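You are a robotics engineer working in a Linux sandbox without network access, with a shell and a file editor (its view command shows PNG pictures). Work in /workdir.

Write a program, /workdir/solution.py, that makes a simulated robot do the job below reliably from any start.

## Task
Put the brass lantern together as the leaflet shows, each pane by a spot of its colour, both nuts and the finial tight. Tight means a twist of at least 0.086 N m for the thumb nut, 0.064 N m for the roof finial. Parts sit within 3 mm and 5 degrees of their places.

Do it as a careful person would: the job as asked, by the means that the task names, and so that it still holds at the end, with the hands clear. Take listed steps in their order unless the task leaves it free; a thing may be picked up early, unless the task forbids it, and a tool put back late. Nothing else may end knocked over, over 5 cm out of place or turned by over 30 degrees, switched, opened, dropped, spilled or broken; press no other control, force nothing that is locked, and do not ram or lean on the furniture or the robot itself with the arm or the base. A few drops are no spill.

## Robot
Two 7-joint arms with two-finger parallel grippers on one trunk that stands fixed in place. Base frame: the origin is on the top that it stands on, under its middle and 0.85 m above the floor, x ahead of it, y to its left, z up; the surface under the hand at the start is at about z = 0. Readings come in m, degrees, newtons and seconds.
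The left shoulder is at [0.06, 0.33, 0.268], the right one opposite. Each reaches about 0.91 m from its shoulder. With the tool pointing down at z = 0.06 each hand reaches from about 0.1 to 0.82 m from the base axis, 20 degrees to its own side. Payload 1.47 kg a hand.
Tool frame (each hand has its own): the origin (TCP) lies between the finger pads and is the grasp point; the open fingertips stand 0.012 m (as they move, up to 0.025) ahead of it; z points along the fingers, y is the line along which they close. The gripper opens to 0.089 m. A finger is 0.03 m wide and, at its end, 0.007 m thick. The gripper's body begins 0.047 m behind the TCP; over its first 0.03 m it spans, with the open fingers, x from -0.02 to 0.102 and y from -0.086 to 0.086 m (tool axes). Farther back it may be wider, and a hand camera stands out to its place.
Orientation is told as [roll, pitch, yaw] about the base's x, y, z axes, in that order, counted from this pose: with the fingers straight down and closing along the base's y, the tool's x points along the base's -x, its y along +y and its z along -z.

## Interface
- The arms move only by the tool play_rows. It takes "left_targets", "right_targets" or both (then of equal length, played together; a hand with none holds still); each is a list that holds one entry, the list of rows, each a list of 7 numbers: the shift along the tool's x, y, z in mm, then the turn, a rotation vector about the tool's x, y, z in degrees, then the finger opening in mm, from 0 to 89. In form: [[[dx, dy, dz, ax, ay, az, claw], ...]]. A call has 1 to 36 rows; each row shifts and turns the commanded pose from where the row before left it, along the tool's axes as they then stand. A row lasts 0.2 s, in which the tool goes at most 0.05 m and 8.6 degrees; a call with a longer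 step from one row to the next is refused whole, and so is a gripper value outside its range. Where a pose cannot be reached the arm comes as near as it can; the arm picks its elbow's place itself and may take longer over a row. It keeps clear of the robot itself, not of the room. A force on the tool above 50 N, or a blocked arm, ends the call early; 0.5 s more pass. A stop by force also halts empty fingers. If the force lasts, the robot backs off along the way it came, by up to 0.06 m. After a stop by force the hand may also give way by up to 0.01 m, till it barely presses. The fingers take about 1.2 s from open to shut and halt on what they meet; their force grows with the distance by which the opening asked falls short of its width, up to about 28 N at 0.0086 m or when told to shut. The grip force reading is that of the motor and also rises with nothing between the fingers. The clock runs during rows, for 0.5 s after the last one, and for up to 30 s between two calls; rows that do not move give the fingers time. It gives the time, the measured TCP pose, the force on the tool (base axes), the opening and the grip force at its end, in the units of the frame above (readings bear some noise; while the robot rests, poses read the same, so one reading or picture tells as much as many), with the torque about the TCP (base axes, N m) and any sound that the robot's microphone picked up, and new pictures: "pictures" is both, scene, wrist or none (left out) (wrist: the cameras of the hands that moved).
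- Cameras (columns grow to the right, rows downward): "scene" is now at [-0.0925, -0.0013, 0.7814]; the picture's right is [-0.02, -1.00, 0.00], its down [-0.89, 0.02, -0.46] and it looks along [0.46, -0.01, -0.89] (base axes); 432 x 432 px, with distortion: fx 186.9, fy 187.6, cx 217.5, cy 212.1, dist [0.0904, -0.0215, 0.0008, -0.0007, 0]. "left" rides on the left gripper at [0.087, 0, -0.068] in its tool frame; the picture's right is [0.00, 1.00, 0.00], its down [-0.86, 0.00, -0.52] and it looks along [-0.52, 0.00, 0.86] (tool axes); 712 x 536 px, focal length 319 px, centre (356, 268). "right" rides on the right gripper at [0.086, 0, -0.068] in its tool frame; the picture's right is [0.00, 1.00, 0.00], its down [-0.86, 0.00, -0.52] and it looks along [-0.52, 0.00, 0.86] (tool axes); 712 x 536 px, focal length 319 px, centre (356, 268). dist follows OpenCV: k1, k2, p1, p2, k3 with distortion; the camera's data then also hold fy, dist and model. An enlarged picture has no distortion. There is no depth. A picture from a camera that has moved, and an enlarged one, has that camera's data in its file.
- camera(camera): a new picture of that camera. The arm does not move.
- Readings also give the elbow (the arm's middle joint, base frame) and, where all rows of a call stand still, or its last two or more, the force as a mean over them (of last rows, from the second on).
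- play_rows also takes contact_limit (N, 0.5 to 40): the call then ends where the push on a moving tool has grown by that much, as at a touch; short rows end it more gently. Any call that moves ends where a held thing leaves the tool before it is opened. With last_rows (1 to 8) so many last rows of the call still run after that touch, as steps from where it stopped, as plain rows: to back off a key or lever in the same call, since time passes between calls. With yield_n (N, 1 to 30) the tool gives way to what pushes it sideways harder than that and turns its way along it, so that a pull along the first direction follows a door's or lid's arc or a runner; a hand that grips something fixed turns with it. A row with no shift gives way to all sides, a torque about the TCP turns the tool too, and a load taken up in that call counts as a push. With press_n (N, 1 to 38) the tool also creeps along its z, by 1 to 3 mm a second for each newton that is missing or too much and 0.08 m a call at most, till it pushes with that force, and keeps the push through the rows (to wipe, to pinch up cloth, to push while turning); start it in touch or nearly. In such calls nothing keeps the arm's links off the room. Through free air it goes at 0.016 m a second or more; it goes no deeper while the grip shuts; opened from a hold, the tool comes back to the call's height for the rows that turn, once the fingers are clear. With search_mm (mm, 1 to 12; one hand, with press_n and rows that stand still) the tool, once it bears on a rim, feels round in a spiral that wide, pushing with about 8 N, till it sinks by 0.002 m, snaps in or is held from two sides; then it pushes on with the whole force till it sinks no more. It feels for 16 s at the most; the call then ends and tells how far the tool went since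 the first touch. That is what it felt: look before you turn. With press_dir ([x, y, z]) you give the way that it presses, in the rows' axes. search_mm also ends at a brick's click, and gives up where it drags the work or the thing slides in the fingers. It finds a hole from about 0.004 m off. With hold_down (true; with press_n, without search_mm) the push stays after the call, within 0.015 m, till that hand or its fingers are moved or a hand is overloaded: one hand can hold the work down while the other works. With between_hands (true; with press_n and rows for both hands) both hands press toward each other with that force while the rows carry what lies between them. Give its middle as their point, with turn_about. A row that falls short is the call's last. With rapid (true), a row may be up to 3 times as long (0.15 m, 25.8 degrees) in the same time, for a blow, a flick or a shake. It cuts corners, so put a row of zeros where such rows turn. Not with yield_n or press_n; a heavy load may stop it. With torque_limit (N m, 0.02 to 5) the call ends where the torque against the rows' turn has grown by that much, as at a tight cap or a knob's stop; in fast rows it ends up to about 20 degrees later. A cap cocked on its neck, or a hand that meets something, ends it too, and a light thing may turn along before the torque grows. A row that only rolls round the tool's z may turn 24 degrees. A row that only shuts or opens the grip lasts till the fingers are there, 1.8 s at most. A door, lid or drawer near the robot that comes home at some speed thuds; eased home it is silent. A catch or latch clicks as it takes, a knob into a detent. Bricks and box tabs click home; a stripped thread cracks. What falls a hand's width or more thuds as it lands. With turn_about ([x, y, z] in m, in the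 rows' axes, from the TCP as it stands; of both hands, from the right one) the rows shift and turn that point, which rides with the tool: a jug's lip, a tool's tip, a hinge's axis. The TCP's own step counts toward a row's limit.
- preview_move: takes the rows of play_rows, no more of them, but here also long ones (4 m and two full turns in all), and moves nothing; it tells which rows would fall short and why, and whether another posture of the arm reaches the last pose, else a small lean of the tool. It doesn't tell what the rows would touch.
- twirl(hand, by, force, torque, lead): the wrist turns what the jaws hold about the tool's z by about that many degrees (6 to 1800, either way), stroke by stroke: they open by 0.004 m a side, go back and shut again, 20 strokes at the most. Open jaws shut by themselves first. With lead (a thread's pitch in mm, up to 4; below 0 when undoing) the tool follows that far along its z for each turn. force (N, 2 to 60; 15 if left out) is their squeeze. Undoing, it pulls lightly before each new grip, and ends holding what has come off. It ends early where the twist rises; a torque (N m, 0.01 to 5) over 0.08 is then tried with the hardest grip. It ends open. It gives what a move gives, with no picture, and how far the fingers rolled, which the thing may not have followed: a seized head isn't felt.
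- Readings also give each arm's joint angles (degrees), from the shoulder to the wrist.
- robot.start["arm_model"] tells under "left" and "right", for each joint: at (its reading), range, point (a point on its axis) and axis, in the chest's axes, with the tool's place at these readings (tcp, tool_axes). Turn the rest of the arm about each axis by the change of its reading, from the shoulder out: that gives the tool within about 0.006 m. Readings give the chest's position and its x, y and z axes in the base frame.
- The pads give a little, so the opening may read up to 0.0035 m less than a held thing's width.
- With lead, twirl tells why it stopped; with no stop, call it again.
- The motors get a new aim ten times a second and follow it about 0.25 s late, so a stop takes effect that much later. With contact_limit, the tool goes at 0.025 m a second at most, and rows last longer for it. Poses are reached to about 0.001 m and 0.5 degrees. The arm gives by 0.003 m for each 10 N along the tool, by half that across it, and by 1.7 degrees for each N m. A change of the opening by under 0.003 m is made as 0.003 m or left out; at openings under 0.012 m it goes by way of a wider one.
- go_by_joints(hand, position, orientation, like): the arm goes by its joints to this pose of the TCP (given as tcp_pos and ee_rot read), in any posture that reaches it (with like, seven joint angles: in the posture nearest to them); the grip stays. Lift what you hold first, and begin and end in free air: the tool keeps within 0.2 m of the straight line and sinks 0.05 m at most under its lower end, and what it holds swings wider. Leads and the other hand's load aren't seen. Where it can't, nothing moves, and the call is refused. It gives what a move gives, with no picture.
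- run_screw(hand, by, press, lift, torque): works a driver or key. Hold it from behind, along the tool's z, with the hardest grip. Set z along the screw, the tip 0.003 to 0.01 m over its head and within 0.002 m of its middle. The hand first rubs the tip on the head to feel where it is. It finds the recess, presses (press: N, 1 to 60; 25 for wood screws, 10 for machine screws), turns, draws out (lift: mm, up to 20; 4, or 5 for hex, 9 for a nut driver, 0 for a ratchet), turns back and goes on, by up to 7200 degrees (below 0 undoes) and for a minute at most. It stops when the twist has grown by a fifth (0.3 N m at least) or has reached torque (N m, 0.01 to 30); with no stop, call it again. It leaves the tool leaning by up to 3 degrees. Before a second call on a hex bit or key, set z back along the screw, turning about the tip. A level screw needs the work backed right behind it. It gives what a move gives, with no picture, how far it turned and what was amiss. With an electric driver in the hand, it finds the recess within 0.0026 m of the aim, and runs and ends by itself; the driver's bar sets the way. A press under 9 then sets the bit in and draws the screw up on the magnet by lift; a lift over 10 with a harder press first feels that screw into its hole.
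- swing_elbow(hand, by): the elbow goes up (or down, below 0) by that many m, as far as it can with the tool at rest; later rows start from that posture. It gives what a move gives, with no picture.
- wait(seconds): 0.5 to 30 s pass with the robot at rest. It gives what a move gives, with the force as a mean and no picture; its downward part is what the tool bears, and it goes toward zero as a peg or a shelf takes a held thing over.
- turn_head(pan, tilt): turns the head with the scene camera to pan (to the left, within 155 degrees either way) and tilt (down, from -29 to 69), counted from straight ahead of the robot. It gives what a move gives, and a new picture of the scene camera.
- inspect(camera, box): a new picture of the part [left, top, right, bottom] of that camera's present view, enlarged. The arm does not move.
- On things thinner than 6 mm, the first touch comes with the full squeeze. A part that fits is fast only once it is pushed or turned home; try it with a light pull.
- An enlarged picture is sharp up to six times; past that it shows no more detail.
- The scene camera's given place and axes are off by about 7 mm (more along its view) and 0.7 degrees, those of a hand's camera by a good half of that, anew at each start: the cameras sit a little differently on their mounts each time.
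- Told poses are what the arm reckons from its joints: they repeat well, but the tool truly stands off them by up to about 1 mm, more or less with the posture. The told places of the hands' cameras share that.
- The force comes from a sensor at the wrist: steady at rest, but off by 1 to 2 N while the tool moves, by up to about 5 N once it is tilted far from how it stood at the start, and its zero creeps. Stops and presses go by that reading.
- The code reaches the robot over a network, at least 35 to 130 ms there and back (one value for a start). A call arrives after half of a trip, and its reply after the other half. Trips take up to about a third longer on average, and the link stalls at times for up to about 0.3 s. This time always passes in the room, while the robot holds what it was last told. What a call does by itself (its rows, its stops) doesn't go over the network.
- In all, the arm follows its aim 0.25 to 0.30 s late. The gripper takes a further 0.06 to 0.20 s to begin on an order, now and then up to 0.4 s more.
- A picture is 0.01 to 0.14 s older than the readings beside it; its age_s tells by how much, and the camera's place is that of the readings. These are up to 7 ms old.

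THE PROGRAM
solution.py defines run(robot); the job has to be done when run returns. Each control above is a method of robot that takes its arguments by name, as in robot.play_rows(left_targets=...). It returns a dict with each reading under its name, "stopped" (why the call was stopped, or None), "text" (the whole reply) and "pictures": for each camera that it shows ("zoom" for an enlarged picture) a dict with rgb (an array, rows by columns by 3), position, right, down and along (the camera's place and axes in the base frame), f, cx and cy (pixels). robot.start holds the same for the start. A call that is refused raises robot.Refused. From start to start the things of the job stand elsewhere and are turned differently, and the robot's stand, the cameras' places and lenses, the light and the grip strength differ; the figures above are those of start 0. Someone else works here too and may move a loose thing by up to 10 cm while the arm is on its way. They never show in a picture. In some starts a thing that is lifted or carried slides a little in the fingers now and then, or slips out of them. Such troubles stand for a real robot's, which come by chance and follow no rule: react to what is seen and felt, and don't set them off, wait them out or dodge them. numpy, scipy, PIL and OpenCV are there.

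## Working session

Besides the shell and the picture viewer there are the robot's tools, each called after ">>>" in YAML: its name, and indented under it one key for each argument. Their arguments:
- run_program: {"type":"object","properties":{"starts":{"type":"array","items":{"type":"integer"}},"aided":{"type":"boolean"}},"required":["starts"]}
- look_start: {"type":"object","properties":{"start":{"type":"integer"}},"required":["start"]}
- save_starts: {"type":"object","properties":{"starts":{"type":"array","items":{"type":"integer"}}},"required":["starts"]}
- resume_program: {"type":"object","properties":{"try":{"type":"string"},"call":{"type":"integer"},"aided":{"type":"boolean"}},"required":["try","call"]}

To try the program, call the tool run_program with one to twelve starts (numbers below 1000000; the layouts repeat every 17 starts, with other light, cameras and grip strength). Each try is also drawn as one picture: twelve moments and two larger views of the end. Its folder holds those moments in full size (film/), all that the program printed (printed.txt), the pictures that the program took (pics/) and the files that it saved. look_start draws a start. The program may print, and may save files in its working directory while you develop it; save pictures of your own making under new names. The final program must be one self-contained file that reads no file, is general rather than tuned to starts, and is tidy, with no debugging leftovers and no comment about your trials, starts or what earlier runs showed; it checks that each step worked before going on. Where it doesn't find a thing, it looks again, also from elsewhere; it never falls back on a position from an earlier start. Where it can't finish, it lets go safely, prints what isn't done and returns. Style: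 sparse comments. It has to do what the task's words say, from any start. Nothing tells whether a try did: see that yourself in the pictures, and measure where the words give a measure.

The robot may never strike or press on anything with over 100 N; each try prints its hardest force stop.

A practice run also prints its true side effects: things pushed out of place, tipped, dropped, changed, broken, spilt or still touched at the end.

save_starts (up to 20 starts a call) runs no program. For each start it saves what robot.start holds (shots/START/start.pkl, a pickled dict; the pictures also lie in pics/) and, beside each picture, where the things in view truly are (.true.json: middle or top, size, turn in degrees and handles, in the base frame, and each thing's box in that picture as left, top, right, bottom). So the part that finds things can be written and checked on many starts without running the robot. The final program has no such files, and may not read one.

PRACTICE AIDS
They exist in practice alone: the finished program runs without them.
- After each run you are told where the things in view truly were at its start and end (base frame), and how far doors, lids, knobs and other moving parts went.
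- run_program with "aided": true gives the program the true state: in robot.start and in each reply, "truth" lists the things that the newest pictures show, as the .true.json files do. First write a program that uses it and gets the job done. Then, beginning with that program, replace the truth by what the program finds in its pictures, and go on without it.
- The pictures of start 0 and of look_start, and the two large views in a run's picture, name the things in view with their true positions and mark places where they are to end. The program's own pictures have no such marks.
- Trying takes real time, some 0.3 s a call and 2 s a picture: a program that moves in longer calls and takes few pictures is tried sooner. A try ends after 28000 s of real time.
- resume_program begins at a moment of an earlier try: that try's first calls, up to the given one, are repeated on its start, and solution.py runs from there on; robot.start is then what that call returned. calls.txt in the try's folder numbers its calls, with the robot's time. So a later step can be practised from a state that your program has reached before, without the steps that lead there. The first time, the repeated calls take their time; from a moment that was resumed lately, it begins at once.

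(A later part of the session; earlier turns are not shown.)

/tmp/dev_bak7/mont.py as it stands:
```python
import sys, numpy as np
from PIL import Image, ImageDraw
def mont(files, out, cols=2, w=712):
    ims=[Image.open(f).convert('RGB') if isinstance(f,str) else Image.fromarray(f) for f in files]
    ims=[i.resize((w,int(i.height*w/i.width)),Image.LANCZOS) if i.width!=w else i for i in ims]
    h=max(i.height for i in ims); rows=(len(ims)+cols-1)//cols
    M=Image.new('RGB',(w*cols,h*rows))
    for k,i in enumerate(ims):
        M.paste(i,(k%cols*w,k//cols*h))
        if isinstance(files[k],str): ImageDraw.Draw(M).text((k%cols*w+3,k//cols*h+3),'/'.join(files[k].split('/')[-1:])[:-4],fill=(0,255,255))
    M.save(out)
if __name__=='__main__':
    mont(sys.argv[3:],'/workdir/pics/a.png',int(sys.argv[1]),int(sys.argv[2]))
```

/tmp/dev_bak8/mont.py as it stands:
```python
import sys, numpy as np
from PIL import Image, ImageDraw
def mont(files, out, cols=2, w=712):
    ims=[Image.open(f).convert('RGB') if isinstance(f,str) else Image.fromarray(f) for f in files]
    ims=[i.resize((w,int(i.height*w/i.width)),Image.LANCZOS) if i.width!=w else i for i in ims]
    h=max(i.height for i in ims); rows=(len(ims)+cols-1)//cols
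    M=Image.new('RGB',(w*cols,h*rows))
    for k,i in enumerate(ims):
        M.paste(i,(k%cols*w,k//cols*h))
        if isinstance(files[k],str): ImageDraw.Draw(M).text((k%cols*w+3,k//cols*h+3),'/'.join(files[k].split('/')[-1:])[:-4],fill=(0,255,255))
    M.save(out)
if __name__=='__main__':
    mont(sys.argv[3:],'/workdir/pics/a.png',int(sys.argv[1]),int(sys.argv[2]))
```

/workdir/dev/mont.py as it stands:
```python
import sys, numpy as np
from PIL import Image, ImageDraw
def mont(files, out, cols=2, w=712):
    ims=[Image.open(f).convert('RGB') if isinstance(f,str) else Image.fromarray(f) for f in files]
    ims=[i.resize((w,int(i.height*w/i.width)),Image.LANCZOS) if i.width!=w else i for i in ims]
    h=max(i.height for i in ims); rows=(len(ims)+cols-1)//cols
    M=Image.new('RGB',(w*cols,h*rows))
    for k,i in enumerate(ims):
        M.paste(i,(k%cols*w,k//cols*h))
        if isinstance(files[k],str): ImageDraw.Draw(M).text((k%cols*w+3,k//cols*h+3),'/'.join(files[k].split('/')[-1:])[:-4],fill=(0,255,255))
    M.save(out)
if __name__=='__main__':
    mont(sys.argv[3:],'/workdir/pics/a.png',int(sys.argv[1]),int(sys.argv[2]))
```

>>> run_program:
  starts: [44,45,34,35,37,39,32,33]

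```text
start 44: the program ran to its end; ended at 1972 s after 773 calls; force stops 0; side effects: none; picture: runs/033_start44/film.png
truly, at the start (base frame, m): lantern base middle [0.233, 0.006, 0.075], turned -14.0 degrees; candle cup middle [0.212, 0.14, 0.024], turned -90.0 degrees; short candle middle [0.212, 0.2, 0.037], turned -90.0 degrees; lantern column middle [0.207, 0.345, 0.05], turned -90.0 degrees; lantern column middle [0.207, 0.3, 0.05], turned -90.0 degrees; lantern column middle [0.207, 0.255, 0.05], turned -90.0 degrees; lantern column middle [0.257, 0.345, 0.05], turned -90.0 degrees; lantern column middle [0.257, 0.3, 0.05], turned -90.0 degrees; lantern column middle [0.257, 0.255, 0.05], turned -90.0 degrees; slotted crown middle [0.332, 0.19, 0.024], turned -90.0 degrees; red pane middle [0.198, -0.195, 0.059], turned -90.0 degrees; green pane middle [0.238, -0.12, 0.059], turned -90.0 degrees; blue pane middle [0.278, -0.195, 0.059], turned -90.0 degrees; red pane middle [0.278, -0.12, 0.059], turned -90.0 degrees; green pane middle [0.238, -0.195, 0.059], turned -90.0 degrees; blue pane middle [0.198, -0.12, 0.059], turned -90.0 degrees
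truly, at the end (base frame, m): lantern base middle [0.294, 0.011, 0.075], turned -15.0 degrees; lantern column middle [0.23, 0.029, 0.065], turned -174.0 degrees; lantern column middle [0.246, -0.035, 0.065], turned -55.0 degrees; slotted crown middle [0.294, 0.01, 0.107], turned -15.0 degrees; green pane middle [0.254, 0.05, 0.075], turned -136.0 degrees; blue pane middle [0.238, -0.003, 0.075], turned -75.0 degrees; lantern roof middle [0.293, 0.011, 0.148], turned -15.0 degrees; thumb nut middle [0.23, 0.028, 0.138], turned -89.0 degrees; thumb nut middle [0.357, -0.007, 0.138], turned -73.0 degrees; roof finial middle [0.293, 0.011, 0.198], turned -62.0 degrees
181 setback: the part slipped out of the fingers
343 setback: the part slipped out of the fingers
773 the lantern is together

start 45: the program ran to its end; ended at 2292 s after 950 calls; force stops 0; side effects: none; picture: runs/033_start45/film.png
truly, at the start (base frame, m): lantern base middle [0.428, -0.003, 0.073], turned -111.0 degrees; candle cup middle [0.263, 0.058, 0.024], turned -9.0 degrees; short candle middle [0.32, 0.363, 0.037], turned -19.0 degrees; lantern column middle [0.207, 0.345, 0.05], turned -90.0 degrees; lantern column middle [0.207, 0.3, 0.05], turned -90.0 degrees; lantern column middle [0.207, 0.255, 0.05], turned -90.0 degrees; lantern column middle [0.257, 0.345, 0.05], turned -90.0 degrees; lantern column middle [0.257, 0.3, 0.05], turned -90.0 degrees; lantern column middle [0.257, 0.255, 0.05], turned -90.0 degrees; slotted crown middle [0.332, 0.19, 0.024], turned -90.0 degrees; red pane middle [0.198, -0.195, 0.059], turned -90.0 degrees; green pane middle [0.238, -0.12, 0.059], turned -90.0 degrees; blue pane middle [0.278, -0.195, 0.059], turned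 -90.0 degrees; red pane middle [0.278, -0.12, 0.059], turned -90.0 degrees; green pane middle [0.238, -0.195, 0.059], turned -90.0 degrees; blue pane middle [0.198, -0.12, 0.059], turned -90.0 degrees
truly, at the end (base frame, m): lantern base middle [0.29, 0.006, 0.075], turned -109.0 degrees; candle cup middle [0.29, 0.007, 0.04], turned -102.0 degrees; short candle middle [0.29, 0.008, 0.057], turned -83.0 degrees; lantern column middle [0.267, -0.056, 0.065], turned -140.0 degrees; lantern column middle [0.333, -0.044, 0.065], turned -161.0 degrees; lantern column middle [0.312, 0.069, 0.065], turned -162.0 degrees; lantern column middle [0.355, 0.018, 0.065], turned 60.0 degrees; lantern column middle [0.247, 0.056, 0.065], turned -143.0 degrees; lantern column middle [0.225, -0.006, 0.065], turned -90.0 degrees; slotted crown middle [0.29, 0.006, 0.107], turned -110.0 degrees; green pane middle [0.246, -0.03, 0.075], turned -51.0 degrees; blue pane middle [0.301, -0.051, 0.075], turned 10.0 degrees; red pane middle [0.237, 0.025, 0.075], turned 70.0 degrees; blue pane middle [0.281, 0.062, 0.075], turned -170.0 degrees; lantern roof middle [0.29, 0.007, 0.148], turned 70.0 degrees; thumb nut middle [0.268, -0.056, 0.138], turned -116.0 degrees
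428 setback: the blue pane does not go in
950 the lantern is together

start 34: the program ran to its end; ended at 2372 s after 1055 calls; force stops 0; side effects: none; picture: runs/033_start34/film.png
truly, at the start (base frame, m): lantern base middle [0.292, 0.015, 0.075], turned -90.0 degrees; candle cup middle [0.212, 0.14, 0.024], turned -90.0 degrees; short candle middle [0.362, 0.338, 0.037], turned 38.0 degrees; lantern column middle [0.207, 0.345, 0.05], turned -90.0 degrees; lantern column middle [0.207, 0.3, 0.05], turned -90.0 degrees; lantern column middle [0.207, 0.255, 0.05], turned -90.0 degrees; lantern column middle [0.257, 0.345, 0.05], turned -90.0 degrees; lantern column middle [0.257, 0.3, 0.05], turned -90.0 degrees; lantern column middle [0.257, 0.255, 0.05], turned -90.0 degrees; slotted crown middle [0.332, 0.19, 0.024], turned -90.0 degrees; red pane middle [0.198, -0.195, 0.059], turned -90.0 degrees; green pane middle [0.238, -0.12, 0.059], turned -90.0 degrees; blue pane middle [0.278, -0.195, 0.059], turned -90.0 degrees; red pane middle [0.278, -0.12, 0.059], turned -90.0 degrees; green pane middle [0.238, -0.195, 0.059], turned -90.0 degrees; blue pane middle [0.198, -0.12, 0.059], turned -90.0 degrees
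truly, at the end (base frame, m): lantern base middle [0.293, 0.015, 0.075], turned -90.0 degrees; candle cup middle [0.293, 0.015, 0.04], turned -7.0 degrees; short candle middle [0.292, 0.015, 0.057], turned 84.0 degrees; lantern column middle [0.293, -0.05, 0.065], turned -138.0 degrees; lantern column middle [0.349, -0.018, 0.065], turned 142.0 degrees; lantern column middle [0.293, 0.082, 0.065], turned -143.0 degrees; lantern column middle [0.35, 0.049, 0.065], turned 99.0 degrees; lantern column middle [0.236, 0.048, 0.065], turned -126.0 degrees; lantern column middle [0.235, -0.017, 0.065], turned -135.0 degrees; slotted crown middle [0.293, 0.016, 0.107], turned -90.0 degrees; green pane middle [0.263, -0.034, 0.075], turned -30.0 degrees; blue pane middle [0.265, 0.066, 0.075], turned -150.0 degrees; red pane middle [0.237, 0.015, 0.075], turned -90.0 degrees; lantern roof middle [0.293, 0.016, 0.148], turned -90.0 degrees; thumb nut middle [0.292, -0.051, 0.138], turned 161.0 degrees; thumb nut middle [0.293, 0.081, 0.138], turned 53.0 degrees
78 setback: the part slipped out of the fingers
361 setback: the part slipped out of the fingers
694 setback: the nut is not where it was
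765 setback: the hand met something above the finial
806 setback: the hand met something above the finial
847 setback: the hand met something above the finial
887 setback: the hand met something above the finial
928 setback: the hand met something above the finial
968 setback: the hand met something above the finial
1010 setback: the hand met something above the finial
1050 setback: the hand met something above the finial
1055 not done: finial

start 35: the program ran to its end; ended at 1606 s after 905 calls; force stops 0; side effects: none; picture: runs/033_start35/film.png
truly, at the start (base frame, m): lantern base middle [0.34, -0.098, 0.075], turned -15.0 degrees; candle cup middle [0.204, 0.039, 0.024], turned -91.0 degrees; short candle middle [0.26, 0.321, 0.025], turned 74.0 degrees; lantern column middle [0.203, 0.244, 0.05], turned -91.0 degrees; lantern column middle [0.202, 0.199, 0.05], turned -91.0 degrees; lantern column middle [0.201, 0.154, 0.05], turned -91.0 degrees; lantern column middle [0.253, 0.244, 0.05], turned -91.0 degrees; lantern column middle [0.252, 0.199, 0.05], turned -91.0 degrees; lantern column middle [0.251, 0.154, 0.05], turned -91.0 degrees; slotted crown middle [0.325, 0.087, 0.024], turned -91.0 degrees; red pane middle [0.184, -0.295, 0.059], turned -91.0 degrees; green pane middle [0.226, -0.221, 0.059], turned -91.0 degrees; blue pane middle [0.264, -0.297, 0.059], turned -91.0 degrees; red pane middle [0.266, -0.222, 0.059], turned -91.0 degrees; green pane middle [0.224, -0.296, 0.059], turned -91.0 degrees; blue pane middle [0.186, -0.22, 0.059], turned -91.0 degrees
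truly, at the end (base frame, m): lantern base middle [0.281, -0.092, 0.075], turned -14.0 degrees; candle cup middle [0.28, -0.092, 0.04], turned 38.0 degrees; short candle middle [0.28, -0.092, 0.057], turned -138.0 degrees; lantern column middle [0.217, -0.075, 0.066], turned -3.0 degrees; lantern column middle [0.345, -0.107, 0.066], turned 142.0 degrees; lantern column middle [0.3, -0.156, 0.066], turned 128.0 degrees; lantern column middle [0.235, -0.14, 0.066], turned 53.0 degrees; lantern column middle [0.327, -0.045, 0.066], turned 143.0 degrees; lantern column middle [0.263, -0.029, 0.066], turned -70.0 degrees; slotted crown middle [0.282, -0.091, 0.107], turned -135.0 degrees; red pane middle [0.267, -0.148, 0.075], turned 166.0 degrees; green pane middle [0.241, -0.052, 0.075], turned 46.0 degrees; blue pane middle [0.312, -0.08, 0.078], turned -75.0 degrees; red pane middle [0.295, -0.037, 0.075], turned 166.0 degrees; green pane middle [0.323, -0.132, 0.075], turned 46.0 degrees; blue pane middle [0.227, -0.107, 0.075], turned 106.0 degrees
253 setback: the part slipped out of the fingers
418 setback: the part slipped out of the fingers
634 setback: the blue pane is nowhere to be seen
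669 setback: the blue pane is nowhere to be seen
701 setback: the blue pane is nowhere to be seen
735 setback: the blue pane is nowhere to be seen
767 setback: the blue pane is nowhere to be seen
801 setback: the blue pane is nowhere to be seen
834 setback: the blue pane is nowhere to be seen
868 setback: the blue pane is nowhere to be seen
900 setback: the blue pane is nowhere to be seen
905 not done: blue pane, roof, nut, nut, finial

start 37: the program ran to its end; ended at 1921 s after 742 calls; force stops 0; side effects: none; picture: runs/033_start37/film.png
truly, at the start (base frame, m): lantern base middle [0.292, 0.065, 0.075], turned -90.0 degrees; candle cup middle [0.16, 0.195, 0.019], turned -152.0 degrees; short candle middle [0.217, 0.468, 0.011], turned 180.0 degrees; lantern column middle [0.207, 0.395, 0.05], turned -90.0 degrees; lantern column middle [0.207, 0.35, 0.05], turned -90.0 degrees; lantern column middle [0.207, 0.305, 0.05], turned -90.0 degrees; lantern column middle [0.257, 0.395, 0.05], turned -90.0 degrees; lantern column middle [0.257, 0.35, 0.05], turned -90.0 degrees; lantern column middle [0.257, 0.305, 0.05], turned -90.0 degrees; slotted crown middle [0.332, 0.24, 0.024], turned -90.0 degrees; red pane middle [0.198, -0.145, 0.059], turned -90.0 degrees; green pane middle [0.238, -0.07, 0.059], turned -90.0 degrees; blue pane middle [0.278, -0.145, 0.059], turned -90.0 degrees; red pane middle [0.278, -0.07, 0.059], turned -90.0 degrees; green pane middle [0.238, -0.145, 0.059], turned -90.0 degrees; blue pane middle [0.198, -0.07, 0.059], turned -90.0 degrees
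truly, at the end (base frame, m): lantern base middle [0.291, 0.066, 0.075], turned -90.0 degrees; lantern column middle [0.234, 0.033, 0.065], turned -159.0 degrees; lantern column middle [0.349, 0.099, 0.065], turned 75.0 degrees; lantern column middle [0.234, 0.099, 0.065], turned -128.0 degrees; slotted crown middle [0.292, 0.065, 0.107], turned -30.0 degrees; green pane middle [0.263, 0.017, 0.075], turned -30.0 degrees; red pane middle [0.234, 0.065, 0.075], turned -90.0 degrees; lantern roof middle [0.291, 0.067, 0.148], turned -91.0 degrees; thumb nut middle [0.291, 0.132, 0.138], turned -54.0 degrees; thumb nut middle [0.291, 0.0, 0.138], turned -170.0 degrees; roof finial middle [0.291, 0.067, 0.198], turned 92.0 degrees
487 setback: the roof is not where it was
742 the lantern is together

start 39: the program ran to its end; ended at 2027 s after 797 calls; force stops 0; side effects: none; picture: runs/033_start39/film.png
truly, at the start (base frame, m): lantern base middle [0.292, 0.015, 0.075], turned -90.0 degrees; candle cup middle [0.212, 0.14, 0.024], turned -90.0 degrees; short candle middle [0.291, 0.314, 0.037], turned -170.0 degrees; lantern column middle [0.207, 0.345, 0.05], turned -90.0 degrees; lantern column middle [0.207, 0.3, 0.05], turned -90.0 degrees; lantern column middle [0.207, 0.255, 0.05], turned -90.0 degrees; lantern column middle [0.257, 0.345, 0.05], turned -90.0 degrees; lantern column middle [0.257, 0.3, 0.05], turned -90.0 degrees; lantern column middle [0.257, 0.255, 0.05], turned -90.0 degrees; slotted crown middle [0.332, 0.19, 0.024], turned -90.0 degrees; red pane middle [0.198, -0.195, 0.059], turned -90.0 degrees; green pane middle [0.238, -0.12, 0.059], turned -90.0 degrees; blue pane middle [0.278, -0.195, 0.059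], turned -90.0 degrees; red pane middle [0.278, -0.12, 0.059], turned -90.0 degrees; green pane middle [0.238, -0.195, 0.059], turned -90.0 degrees; blue pane middle [0.198, -0.12, 0.059], turned -90.0 degrees
truly, at the end (base frame, m): lantern base middle [0.291, 0.015, 0.075], turned -90.0 degrees; candle cup middle [0.291, 0.014, 0.04], turned -110.0 degrees; short candle middle [0.291, 0.013, 0.057], turned -99.0 degrees; lantern column middle [0.349, 0.047, 0.065], turned 65.0 degrees; lantern column middle [0.234, 0.048, 0.065], turned -139.0 degrees; lantern column middle [0.234, -0.017, 0.065], turned -142.0 degrees; slotted crown middle [0.292, 0.015, 0.107], turned -90.0 degrees; green pane middle [0.262, -0.034, 0.075], turned -31.0 degrees; blue pane middle [0.264, 0.064, 0.075], turned -150.0 degrees; red pane middle [0.235, 0.015, 0.075], turned 89.0 degrees; green pane middle [0.32, 0.065, 0.075], turned -31.0 degrees; lantern roof middle [0.291, 0.015, 0.148], turned 90.0 degrees; thumb nut middle [0.291, -0.051, 0.138], turned -66.0 degrees; thumb nut middle [0.292, 0.081, 0.138], turned -59.0 degrees; roof finial middle [0.291, 0.015, 0.198], turned -155.0 degrees
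625 setback: the nut is not where it was
797 the lantern is together

start 32: the program ran to its end; ended at 1912 s after 773 calls; force stops 0; side effects: none; picture: runs/033_start32/film.png
truly, at the start (base frame, m): lantern base middle [0.292, 0.065, 0.075], turned -90.0 degrees; candle cup middle [0.32, -0.049, 0.024], turned 98.0 degrees; short candle middle [0.255, 0.451, 0.025], turned 74.0 degrees; lantern column middle [0.207, 0.395, 0.05], turned -90.0 degrees; lantern column middle [0.207, 0.35, 0.05], turned -90.0 degrees; lantern column middle [0.207, 0.305, 0.05], turned -90.0 degrees; lantern column middle [0.257, 0.395, 0.05], turned -90.0 degrees; lantern column middle [0.257, 0.35, 0.05], turned -90.0 degrees; lantern column middle [0.257, 0.305, 0.05], turned -90.0 degrees; slotted crown middle [0.332, 0.24, 0.024], turned -90.0 degrees; red pane middle [0.198, -0.145, 0.059], turned -90.0 degrees; green pane middle [0.238, -0.07, 0.059], turned -90.0 degrees; blue pane middle [0.278, -0.145, 0.059], turned -90.0 degrees; red pane middle [0.278, -0.07, 0.059], turned -90.0 degrees; green pane middle [0.238, -0.145, 0.059], turned -90.0 degrees; blue pane middle [0.198, -0.07, 0.059], turned -90.0 degrees
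truly, at the end (base frame, m): lantern base middle [0.292, 0.066, 0.075], turned -90.0 degrees; candle cup middle [0.292, 0.065, 0.04], turned 119.0 degrees; short candle middle [0.292, 0.064, 0.057], turned -19.0 degrees; lantern column middle [0.348, 0.032, 0.066], turned 96.0 degrees; lantern column middle [0.291, 0.131, 0.065], turned -168.0 degrees; lantern column middle [0.291, 0.0, 0.066], turned -126.0 degrees; lantern column middle [0.234, 0.032, 0.066], turned -160.0 degrees; lantern column middle [0.349, 0.099, 0.066], turned 65.0 degrees; lantern column middle [0.234, 0.099, 0.066], turned -134.0 degrees; slotted crown middle [0.292, 0.066, 0.108], turned -30.0 degrees; red pane middle [0.349, 0.067, 0.075], turned -91.0 degrees; green pane middle [0.262, 0.017, 0.075], turned 150.0 degrees; blue pane middle [0.32, 0.017, 0.075], turned -150.0 degrees; red pane middle [0.235, 0.067, 0.075], turned -90.0 degrees; green pane middle [0.32, 0.115, 0.075], turned -31.0 degrees; blue pane middle [0.263, 0.116, 0.075], turned -150.0 degrees
546 setback: the nut lies otherwise than it seemed
577 setback: the nut lies otherwise than it seemed
773 the lantern is together

start 33: the program ran to its end; ended at 2290 s after 894 calls; force stops 0; side effects: none; picture: runs/033_start33/film.png
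truly, at the start (base frame, m): lantern base middle [0.382, -0.069, 0.075], turned -174.0 degrees; candle cup middle [0.182, 0.105, 0.024], turned -114.0 degrees; short candle middle [0.292, 0.299, 0.037], turned 97.0 degrees; lantern column middle [0.204, 0.264, 0.05], turned -90.0 degrees; lantern column middle [0.204, 0.219, 0.05], turned -90.0 degrees; lantern column middle [0.205, 0.174, 0.05], turned -90.0 degrees; lantern column middle [0.254, 0.264, 0.05], turned -90.0 degrees; lantern column middle [0.254, 0.219, 0.05], turned -90.0 degrees; lantern column middle [0.255, 0.174, 0.05], turned -90.0 degrees; slotted crown middle [0.33, 0.109, 0.024], turned -90.0 degrees; red pane middle [0.197, -0.276, 0.059], turned -90.0 degrees; green pane middle [0.237, -0.201, 0.059], turned -90.0 degrees; blue pane middle [0.277, -0.276, 0.059], turned -90.0 degrees; red pane middle [0.277, -0.201, 0.059], turned -90.0 degrees; green pane middle [0.237, -0.276, 0.059], turned -90.0 degrees; blue pane middle [0.197, -0.201, 0.059], turned -90.0 degrees
truly, at the end (base frame, m): lantern base middle [0.289, -0.073, 0.075], turned -174.0 degrees; short candle middle [0.287, -0.073, 0.057], turned 61.0 degrees; lantern column middle [0.223, -0.08, 0.065], turned -155.0 degrees; lantern column middle [0.262, -0.134, 0.065], turned 17.0 degrees; lantern column middle [0.316, -0.014, 0.065], turned 15.0 degrees; lantern column middle [0.25, -0.02, 0.065], turned -50.0 degrees; slotted crown middle [0.289, -0.073, 0.107], turned -174.0 degrees; green pane middle [0.238, -0.049, 0.075], turned -114.0 degrees; blue pane middle [0.335, -0.04, 0.075], turned -54.0 degrees; red pane middle [0.283, -0.017, 0.075], turned 6.0 degrees; blue pane middle [0.243, -0.108, 0.075],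 turned -54.0 degrees; lantern roof middle [0.288, -0.073, 0.148], turned 6.0 degrees; thumb nut middle [0.354, -0.066, 0.138], turned 64.0 degrees; thumb nut middle [0.223, -0.08, 0.138], turned -124.0 degrees; roof finial middle [0.288, -0.073, 0.198], turned -27.0 degrees
218 setback: the part slipped out of the fingers
357 setback: the part slipped out of the fingers
632 setback: the part slipped out of the fingers
894 the lantern is together
```

```bash
cd /workdir/runs; grep -n "setback" 033_start35/log.txt | head -4; awk '/^S4[0-9][0-9]|^S5/{p=1} p' 033_start35/log.txt | cut -c1-200 | grep -n -i "pane\|lowered\|lantern\|setback\|into\|sound\|search" | sed -n 1,90p
```

```text
72:253 setback: the part slipped out of the fingers
122:418 setback: the part slipped out of the fingers
180:634 setback: the blue pane is nowhere to be seen
186:669 setback: the blue pane is nowhere to be seen
6:68/130 lowered [0.1 -1.0 -0.2] 0.197 [0.4000 -0.4000 -0.1000] 
7:71/133 lantern base [0.2812 -0.0936 0.0124] d [-0.9 -0.7 0.4 -0.1 0.0 0.8] 0.6901 #3
13:86/165 lantern base [0.2810 -0.0929 0.0125] d [-0.4 0.6 0.0 0.1 -0.1 -0.0] 0.6816 #6
14:88/168 lowered [0.4 0.4 -3.1] 3.117 [-0.2 0.3 1.0] 
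16:95/178 lantern base [0.2807 -0.0930 0.0125] d [-0.2 -0.2 0.0 -0.0 -0.0 -0.0] 0.6921 #8
17:97/181 lowered [0.2 -0.1 -2.6] 2.585 [-0.2000 0.3000 0.5000] 
23:118/220 lantern base [0.2811 -0.0932 0.0123] d [0.4 -0.0 -0.2 -0.1 0.0 -0.0] 0.6196 #11
24:120/224 lowered [-0.1046 -0.7827 0.7792] -0.7254 [0.6 -0.5 1.1] 
30:146/267 lantern base [0.2804 -0.0919 0.0120] d [-1.0 1.0 -0.4 0.1 0.1 -0.4] 0.6307 #14
31:148/276 lowered [-0.2122 0.0159 -0.8182] 0.8186 [0.1 -0.1 1.1] 
37:167/309 lantern base [0.2806 -0.0916 0.0119] d [0.1 0.4 -0.0 0.0 0.0 0.0] 0.6695 #17
38:169/317 lowered [0.4 -0.5 -1.3] 1.293 [-0.5000 -0.1000 0.6000] 
44:188/348 lantern base [0.2813 -0.0919 0.0116] d [0.8 -0.1 -0.3 -0.0 -0.1 0.0] 0.6198 #20
45:190/356 lowered [-0.7 0.2 -18.6] 18.66 [0.3000 -0.5000 -0.5000] 
47:197/364 lantern base [0.2814 -0.0914 0.0115] d [-0.0 0.5 -0.1 0.0 0.0 -0.0] 0.6294 #22
48:199/372 lowered [1.1 -0.4 -2.6] 2.553 [-0.3000 -0.2000 0.8000] 
54:218/404 lantern base [0.2812 -0.0919 0.0119] d [-0.2 -0.5 0.5 0.0 -0.0 0.0] 0.6802 #25
55:220/413 lowered [0.0155 0.3141 -0.3760] 0.3682 [-0.3000 0.1000 0.5000] 
61:238/444 lantern base [0.2807 -0.0912 0.0124] d [-0.6 0.5 0.4 0.0 0.1 0.1] 0.6654 #28
62:241/455 lowered [0.5082 0.2965 -0.1475] 0.05981 [-0.2000 -0.2000 0.9000] 
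68:253 setback: the part slipped out of the fingers
69:285/530 search [('column', ([0.203, 0.244, 0.05], 0, 75))] 
75:302/563 lantern base [0.2809 -0.0921 0.0121] d [0.4 -0.8 -0.3 -0.0 -0.0 -0.1] 0.6084 #32
76:305/574 lowered [1.3 -0.9 -0.8] 0.3957 [-0.7 -0.2 1.1] 
82:322/598 lantern base [0.2806 -0.0919 0.0119] d [-0.3 0.1 -0.2 0.1 -0.0 0.0] 0.5602 #35
83:324/604 lowered [1.1 -0.2 -0.6] 0.6231 [-0.1 -0.1 1.9] 
85:329/612 sight red pane [0.2647 -0.2220 0.0584] d [-0.0001 0.0004 -0.0000] tilt 0.185 0.6581 0.9099 #36
86:331/617 sight red pane [0.2646 -0.2219 0.0584] d [-0.0001 0.0002 -0.0000] tilt 0.02182 0.6178 0.877 #37
87:331/617 plan seat red pane left 88.64 -14.22 cost 4.688 tilt 0.0001146 
88:343/640 sight red pane [0.2646 -0.2220 0.0584] d [0.0001 -0.0001 0.0000] tilt 0.0123 0.564 0.6807 #38
89:346/645 grip red pane 0.0046 [-0.0 0.0 -0.1 -0.1 0.0 -0.1] 
91:352/654 hold red pane [-0.3 -0.8 -0.1 0.5 0.7 -0.3] 0.5428 0.0046 #39
92:354/656 lantern crown [0.2816 -0.0927 0.1035] d [1.2 -0.4 0.6 -0.1 -0.0 0.2] 0.6429 #40
93:356/664 lowered [-1.2 0.5 -1.6] 1.605 [-0.4 -0.2 1.0] 
95:369/685 sight blue pane [0.2629 -0.2969 0.0584] d [-0.0001 0.0004 -0.0001] tilt 0.7419 0.6406 0.8575 #41
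96:371/689 sight blue pane [0.2631 -0.2971 0.0584] d [0.0002 -0.0002 -0.0000] tilt 0.4493 0.6462 0.7615 #42
97:371/689 plan seat blue pane right 88.87 106 cost 7.474 tilt 25 
98:375/697 sight blue pane [0.2630 -0.2970 0.0584] d [-0.0001 0.0001 0.0000] tilt 0.7487 0.6184 0.9689 #43
99:378/703 grip blue pane 0.0046 [0.7 -0.1 0.1 -0.2 -0.2 -0.0] 
101:384/710 hold blue pane [-2.0 -0.5 2.5 -0.5 0.8 1.0] 0.4254 0.0046 #44
102:386/712 lantern crown [0.2816 -0.0916 0.1033] d [-0.3 1.1 -0.2 0.0 -0.0 -0.3] 0.5965 #45
103:388/715 lowered [37.2 -0.4 -81.3] 89.46 [0.1 1.2 -3.5] 
104:390/717 lowered [37.6 -0.3 -80.6] 88.96 [-0.1 0.5 -4.2] 
106:395/722 hold blue pane [-2.8 -0.7 4.4 -0.7 1.1 1.6] 0.4484 0.0046 #46
107:397/723 lantern crown [0.2814 -0.0916 0.1032] d [-0.2 -0.0 -0.1 -0.0 -0.0 -0.0] 0.602 #47
108:399/726 lowered [34.6 -0.3 -76.0] 83.5 [0.4 -0.3 1.2] 
110:404/732 hold blue pane [-3.2 -0.7 4.6 0.2 1.3 0.4] 0.4433 0.0042 #48
111:406/734 lantern crown [0.2803 -0.0915 0.1032] d [-1.2 -0.2 0.0 0.0 -0.0 0.0] 0.5875 #49
112:408/737 lowered [34.4 -0.3 -80.1] 87.19 [0.1 -0.7 -2.8] 
113:410/739 lowered [34.1 -0.2 -79.3] 86.29 [0.3 -0.8 -3.0] 
114:412/746 lowered [4.7 0.7 -13.2] 13.99 [-2.7 -0.6 -2.0] 
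115:414/748 lowered [3.9 1.4 -11.2] 11.79 [-3.4 -1.2 -1.1] 
116:416/750 lowered [3.7 2.1 -10.1] 10.69 [-3.0 -1.3 -1.8] 
118:418 setback: the part slipped out of the fingers
119:448/802 search [('blue pane', None)] 
120:450/810 lantern crown [0.2822 -0.0919 0.1035] d [2.0 0.2 0.3 -0.0 0.1 -0.0] 0.6436 #50
121:452/813 lantern crown [0.2822 -0.0920 0.1035] d [0.0 -0.1 -0.0 -0.0 0.0 -0.0] 0.5957 #51
122:452/813 into blue pane 0.4238 False #52
124:454/819 sight green pane [0.2244 -0.2216 0.0585] d [-0.0003 -0.0006 -0.0000] tilt 0.05298 0.6568 0.8984 #53
125:456/823 sight green pane [0.2246 -0.2216 0.0585] d [0.0002 -0.0000 -0.0000] tilt 0.06805 0.6403 0.8418 #54
126:456/823 plan seat green pane left -91.21 45.67 cost 6.422 tilt 16 
127:469/847 sight green pane [0.2245 -0.2215 0.0585] d [-0.0001 0.0001 0.0001] tilt 0.09539 0.617 0.2538 #55
128:472/853 grip green pane 0.0046 [-0.1 0.0 -0.0 0.2 -0.1 0.1] 
130:477/863 hold green pane [0.4 -0.5 -0.6 -0.4 0.8 -0.2] 0.5556 0.0046 #56
131:479/864 lantern crown [0.2827 -0.0930 0.1037] d [0.7 -0.9 0.1 -0.0 -0.1 0.4] 0.6362 #57
132:481/873 lowered [0.3 -0.6 -1.8] 1.598 [0.0 0.2 1.6] 
134:496/895 sight green pane [0.2226 -0.2965 0.0587] d [-0.0007 -0.0001 0.0001] tilt 0.323 0.646 0.8966 #58
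135:498/899 sight green pane [0.2229 -0.2965 0.0586] d [0.0003 -0.0000 -0.0001] tilt 0.412 0.6323 0.7851 #59
136:498/899 plan seat green pane left -91.11 46.18 cost 14.91 tilt 33 
137:510/922 sight green pane [0.2227 -0.2965 0.0586] d [-0.0002 -0.0000 0.0001] tilt 0.1695 0.621 0.4616 #60
138:513/928 grip green pane 0.0046 [0.3 -0.5 -0.3 -0.0 -0.1 0.0] 
140:519/939 hold green pane [0.2 -1.2 -0.7 -0.7 1.1 0.1] 0.637 0.0046 #61
141:521/940 lantern crown [0.2822 -0.0932 0.1035] d [-0.4 -0.3 -0.1 -0.0 -0.0 -0.1] 0.5836 #62
142:523/949 lowered [-1.2 -1.5 -0.6] 1.139 [-0.5000 0.2000 0.4000] 
144:538/972 sight blue pane [0.1839 -0.2207 0.0584] d [-0.0003 -0.0005 -0.0000] tilt 0.09491 0.6295 0.8496 #63
145:549/990 sight blue pane [0.1844 -0.2214 0.0584] d [0.0005 -0.0007 0.0000] tilt 0.04826 0.6515 0.8664 #64
146:549/990 plan seat blue pane left -91.46 106 cost 7.848 tilt 16 
147:553/997 sight blue pane [0.1843 -0.2214 0.0584] d [-0.0002 -0.0000 0.0000] tilt 0.08705 0.6319 0.2533 #65
148:556/1002 grip blue pane 0.0046 [0.5 -0.4 0.6 0.0 0.0 -0.0] 
150:562/1012 hold blue pane [-0.2 -0.0 -1.4 -0.8 0.5 0.0] 0.6392 0.0046 #66
151:564/1014 lantern crown [0.2823 -0.0927 0.1035] d [-0.0 0.5 -0.0 0.1 0.1 -0.0] 0.5798 #67
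152:566/1022 lowered [-1.1 -0.6 -2.0] 2.274 [-0.2000 0.3000 0.9000] 
154:580/1044 sight red pane [0.1824 -0.2930 0.0585] d [-0.0005 0.0025 0.0001] tilt 0.7717 0.6659 0.7591 #68
155:582/1046 sight red pane [0.1837 -0.2952 0.0585] d [0.0012 -0.0022 -0.0000] tilt 0.7895 0.642 0.8528 #69
156:582/1046 plan seat red pane right 88.52 -14.04 cost 20.65 tilt 33 
157:587/1054 sight red pane [0.1838 -0.2952 0.0585] d [0.0001 0.0000 0.0000] tilt 0.5423 0.6308 0.9668 #70
158:590/1060 grip red pane 0.0046 [0.5 0.1 -0.5 -0.1 0.1 0.2] 
160:597/1076 hold red pane [-3.0 -0.7 3.0 -0.1 0.1 0.6] 0.5903 0.0046 #71
161:599/1077 lantern crown [0.2822 -0.0926 0.1032] d [-0.2 0.1 -0.3 -0.1 0.0 -0.7] 0.6058 #72
162:601/1080 lowered [44.3 1.1 -68.8] 81.89 [0.0 0.0 1.2] 
```

```bash
cd /workdir/runs; awk '/^S7[0-9][0-9]/{p=1} p' 033_start34/log.txt | cut -c1-250 | sed -n 1,50p; grep -i "finial" 033_start34/log.txt | head -3 | cut -c1-300
```

```text
S724
724/1535 plan seat nut right -108.2 105.3 cost 4.359 tilt 0.0001146 
730/1552 sight nut [0.2408 0.2310 0.0250] d [0.0014 -0.0011 -0.0007] tilt 0.2991 0.7203 0.9267 #87
733/1557 grip nut 0.0199 [-0.0 0.2 -0.3 0.0 0.1 0.1] 
738/1567 hold nut [0.7 0.2 -0.4 0.1 -0.5 -0.0] 0.5655 0.0199 #88
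740/1568 lantern roof [0.2938 0.0158 0.1113] d [0.5 0.7 -0.3 0.1 -0.1 0.1] 0.5768 #89
741/1568 stud [-0.6 -1.8 0.0] 0.6136 #90
743/1571 lowered [-0.2439 -0.1241 -0.2078] 0.2056 [0.3 0.1 1.0] 
746/1633 twirl [0.2926 0.0812 0.1612] 0.0308 {'stopped': None, 't': 1633.1, 'fingers rolled': 900.0, 'strokes': 6} 
747/1692 twirl [0.2927 0.0813 0.1580] 0.0308 {'stopped': None, 't': 1692.3, 'fingers rolled': 900.0, 'strokes': 6} 
748/1736 twirl [0.2930 0.0817 0.1566] 0.0308 {'stopped': 'the twist at the wrist rose to the torque asked for', 't': 1735.9, 'fingers rolled': 373.0, 'strokes': 5} 
751/1738 tight [0.3 -0.4 1.1] 0.6121 #91
S751
756/1744 sight finial [0.1445 -0.2403 0.0143] d [-0.0003 0.0000 0.0001] tilt 89.82 0.733 0.8991 #92
758/1747 sight finial [0.1449 -0.2401 0.0142] d [0.0004 0.0003 -0.0000] tilt 90.07 0.7258 0.8648 #93
758/1747 plan move finial right 35 [-0.5713 0.1810 -0.8005] [0.3333 -0.3119 0.0120] [0.0 0.0 1.0] 26.68 
763/1772 sight finial [0.1449 -0.2400 0.0144] d [0.0001 0.0001 0.0001] tilt 89.72 0.6874 0.8306 #94
765 setback: the hand met something above the finial
794/1824 search [] 
S794
797/1828 sight finial [0.1447 -0.2403 0.0143] d [-0.0002 -0.0003 -0.0001] tilt 89.81 0.7307 0.8991 #95
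799/1831 sight finial [0.1450 -0.2400 0.0142] d [0.0004 0.0003 -0.0001] tilt 90.04 0.7402 0.8676 #96
799/1831 plan move finial right 35 [-0.5710 0.1806 -0.8008] [0.3333 -0.3119 0.0120] [0.0 0.0 1.0] 31.17 
804/1865 sight finial [0.1451 -0.2400 0.0144] d [0.0000 0.0000 0.0002] tilt 89.72 0.701 0.8281 #97
806 setback: the hand met something above the finial
834/1913 search [] 
S834
838/1921 sight finial [0.1446 -0.2403 0.0143] d [-0.0004 -0.0002 -0.0001] tilt 89.7 0.7383 0.899 #98
840/1924 sight finial [0.1451 -0.2401 0.0145] d [0.0005 0.0001 0.0001] tilt 90.01 0.7279 0.8648 #99
840/1924 plan move finial right 35 [-0.5706 0.1804 -0.8012] [0.3333 -0.3119 0.0120] [0.0 0.0 1.0] 34.85 
845/1948 sight finial [0.1451 -0.2402 0.0145] d [-0.0000 -0.0000 0.0001] tilt 89.7 0.6939 0.8349 #100
847 setback: the hand met something above the finial
875/1998 search [] 
S875
878/2003 sight finial [0.1447 -0.2403 0.0143] d [-0.0004 -0.0001 -0.0002] tilt 89.84 0.7385 0.8996 #101
880/2006 sight finial [0.1450 -0.2402 0.0143] d [0.0003 0.0001 -0.0000] tilt 90 0.7317 0.8606 #102
880/2006 plan move finial right 35 [-0.5706 0.1802 -0.8012] [0.3333 -0.3119 0.0120] [0.0 0.0 1.0] 38.85 
885/2031 sight finial [0.1450 -0.2402 0.0145] d [0.0000 0.0000 0.0002] tilt 89.75 0.7059 0.8371 #103
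887 setback: the hand met something above the finial
915/2077 search [] 
S915
919/2085 sight finial [0.1446 -0.2403 0.0143] d [-0.0004 -0.0001 -0.0002] tilt 89.77 0.7154 0.9033 #104
921/2087 sight finial [0.1449 -0.2401 0.0142] d [0.0003 0.0002 -0.0001] tilt 90 0.7196 0.8646 #105
921/2087 plan move finial right 35 [-0.5706 0.1803 -0.8012] [0.3333 -0.3119 0.0120] [0.0 0.0 1.0] 42.87 
926/2110 sight finial [0.1450 -0.2400 0.0145] d [0.0000 0.0001 0.0002] tilt 89.74 0.6918 0.8387 #106
928 setback: the hand met something above the finial
956/2160 search [] 
S956
959/2165 sight finial [0.1446 -0.2405 0.0143] d [-0.0003 -0.0005 -0.0002] tilt 89.7 0.7337 0.9015 #107
961/2168 sight finial [0.1450 -0.2402 0.0142] d [0.0004 0.0002 -0.0001] tilt 90.03 0.7353 0.8655 #108
60/104 search [('roof', ([0.381, -0.322, 0.048], 8, 13)) ('finial', ([0.145, -0.24, 0.014], 91, -35)) ('nut', ([0.401, 0.008, 0.02], 89, 12)) ('nut', ([0.366, -0.155, 0.022], 87, -170))] 
756/1744 sight finial [0.1445 -0.2403 0.0143] d [-0.0003 0.0000 0.0001] tilt 89.82 0.733 0.8991 #92
758/1747 sight finial [0.1449 -0.2401 0.0142] d [0.0004 0.0003 -0.0000] tilt 90.07 0.7258 0.8648 #93
```

```bash
cd /workdir/runs/033_start35; python ../../dev/mont.py 3 620 o044.jpg o046.jpg o048.jpg o049.jpg o050.jpg o052.jpg; sed -n 100,122p log.txt | cut -c1-200; grep -n "def pane_ends" -A32 ../../dev/find.py
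```

```text
371/689 sight blue pane [0.2631 -0.2971 0.0584] d [0.0002 -0.0002 -0.0000] tilt 0.4493 0.6462 0.7615 #42
371/689 plan seat blue pane right 88.87 106 cost 7.474 tilt 25 
375/697 sight blue pane [0.2630 -0.2970 0.0584] d [-0.0001 0.0001 0.0000] tilt 0.7487 0.6184 0.9689 #43
378/703 grip blue pane 0.0046 [0.7 -0.1 0.1 -0.2 -0.2 -0.0] 
384/710 marks 2 [0.2 -1.1] 
384/710 hold blue pane [-2.0 -0.5 2.5 -0.5 0.8 1.0] 0.4254 0.0046 #44
386/712 lantern crown [0.2816 -0.0916 0.1033] d [-0.3 1.1 -0.2 0.0 -0.0 -0.3] 0.5965 #45
388/715 lowered [37.2 -0.4 -81.3] 89.46 [0.1 1.2 -3.5] 
390/717 lowered [37.6 -0.3 -80.6] 88.96 [-0.1 0.5 -4.2] 
395/722 marks 2 [-0.4 -1.1] 
395/722 hold blue pane [-2.8 -0.7 4.4 -0.7 1.1 1.6] 0.4484 0.0046 #46
397/723 lantern crown [0.2814 -0.0916 0.1032] d [-0.2 -0.0 -0.1 -0.0 -0.0 -0.0] 0.602 #47
399/726 lowered [34.6 -0.3 -76.0] 83.5 [0.4 -0.3 1.2] 
404/732 marks 2 [0.1975 0.0000] 
404/732 hold blue pane [-3.2 -0.7 4.6 0.2 1.3 0.4] 0.4433 0.0042 #48
406/734 lantern crown [0.2803 -0.0915 0.1032] d [-1.2 -0.2 0.0 0.0 -0.0 0.0] 0.5875 #49
408/737 lowered [34.4 -0.3 -80.1] 87.19 [0.1 -0.7 -2.8] 
410/739 lowered [34.1 -0.2 -79.3] 86.29 [0.3 -0.8 -3.0] 
412/746 lowered [4.7 0.7 -13.2] 13.99 [-2.7 -0.6 -2.0] 
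414/748 lowered [3.9 1.4 -11.2] 11.79 [-3.4 -1.2 -1.1] 
416/750 lowered [3.7 2.1 -10.1] 10.69 [-3.0 -1.3 -1.8] 
418/752   stop play_rows stopped in row 4 (right hand): the held thing left the tool; the commanded pose is now the measured one 
418 setback: the part slipped out of the fingers
191:def pane_ends(kind, T, view, prior):
192-    """Correct a pane seen edge-on within its own plane, by the ends of its coloured top and of its brass edging."""
193-    eye, colour = apply(inv(T), view.eye), view.masks[kind.paint] - view.masks['brass'].astype(np.float32)
194-    out, steps = np.array([np.sign(eye[0]), 0, 0]), np.arange(-80, 81)
195-    rows, top = [np.c_[np.diag(1 / prior), np.zeros(6)]], shift(z=kind.height)
196-    for point, way in ((22 * out + 90.3 * UP, out), (93 * UP - 20.8 * out, -out), (22 * out + 2.7 * UP, -3 * UP)):
197-        line = (point + np.outer(steps * .2, way)) * MM
198-        at = view.project(apply(T, line + np.array([[[0, y * MM, 0]] for y in (-.6, 0, .6)]))).astype(np.float32)
199-        if way[2]:
200-            clear = np.tanh(view.strength(at, unit(at[:, -1:] - at[:, :1])).mean(0) / 2.5)
201-        else:
202-            profile = cv2.remap(colour, at[..., 0], at[..., 1], cv2.INTER_LINEAR, borderMode=cv2.BORDER_REPLICATE)
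203-            clear = np.convolve(np.pad(profile.mean(0), 8, 'edge'), np.sign(np.arange(-8, 9)) / 8, 'valid')
204-        clear = clear - np.abs(steps) / 400
205-        if clear.max() > .45:
206-            seen = line[clear.argmax()]
207-            normal = unit(np.cross(seen - eye, [0, 1, 0]))
208-            arm = point * MM - top[:3, 3]
209-            rows.append(np.r_[normal, np.cross(arm, normal), normal @ (seen - point * MM)] / (.4 * MM))
210-    rows = np.vstack(rows)
211-    log('marks', len(rows) - 6, rows[6:, 6] * .4)
212-    return T @ top @ twist(np.linalg.lstsq(rows[:, :6], rows[:, 6], rcond=None)[0]) @ inv(top)
213-
214-
215-def find(wanted, views, board, known, zone):
216-    """(kind, pose) pairs for as many of the wanted kinds as can be told, beside the known (shape, pose) pairs."""
217-    wanted, known, found = list(wanted), list(known), []
218-    passes = [([kind], 1) for kind in wanted if kind.large] + [(SMALL, 1)] * (len(wanted) > 8) + [(SMALL, 2)]
219-    for kinds, depth in passes:
220-        fits = []
221-        for kind in (kind for kind in kinds if kind in wanted):
222-            images = [evidence(view, kind.paint, known) for view in views]
223-            for guesses in (guesses for orientations in kind.orientations[:depth] for guesses in
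```

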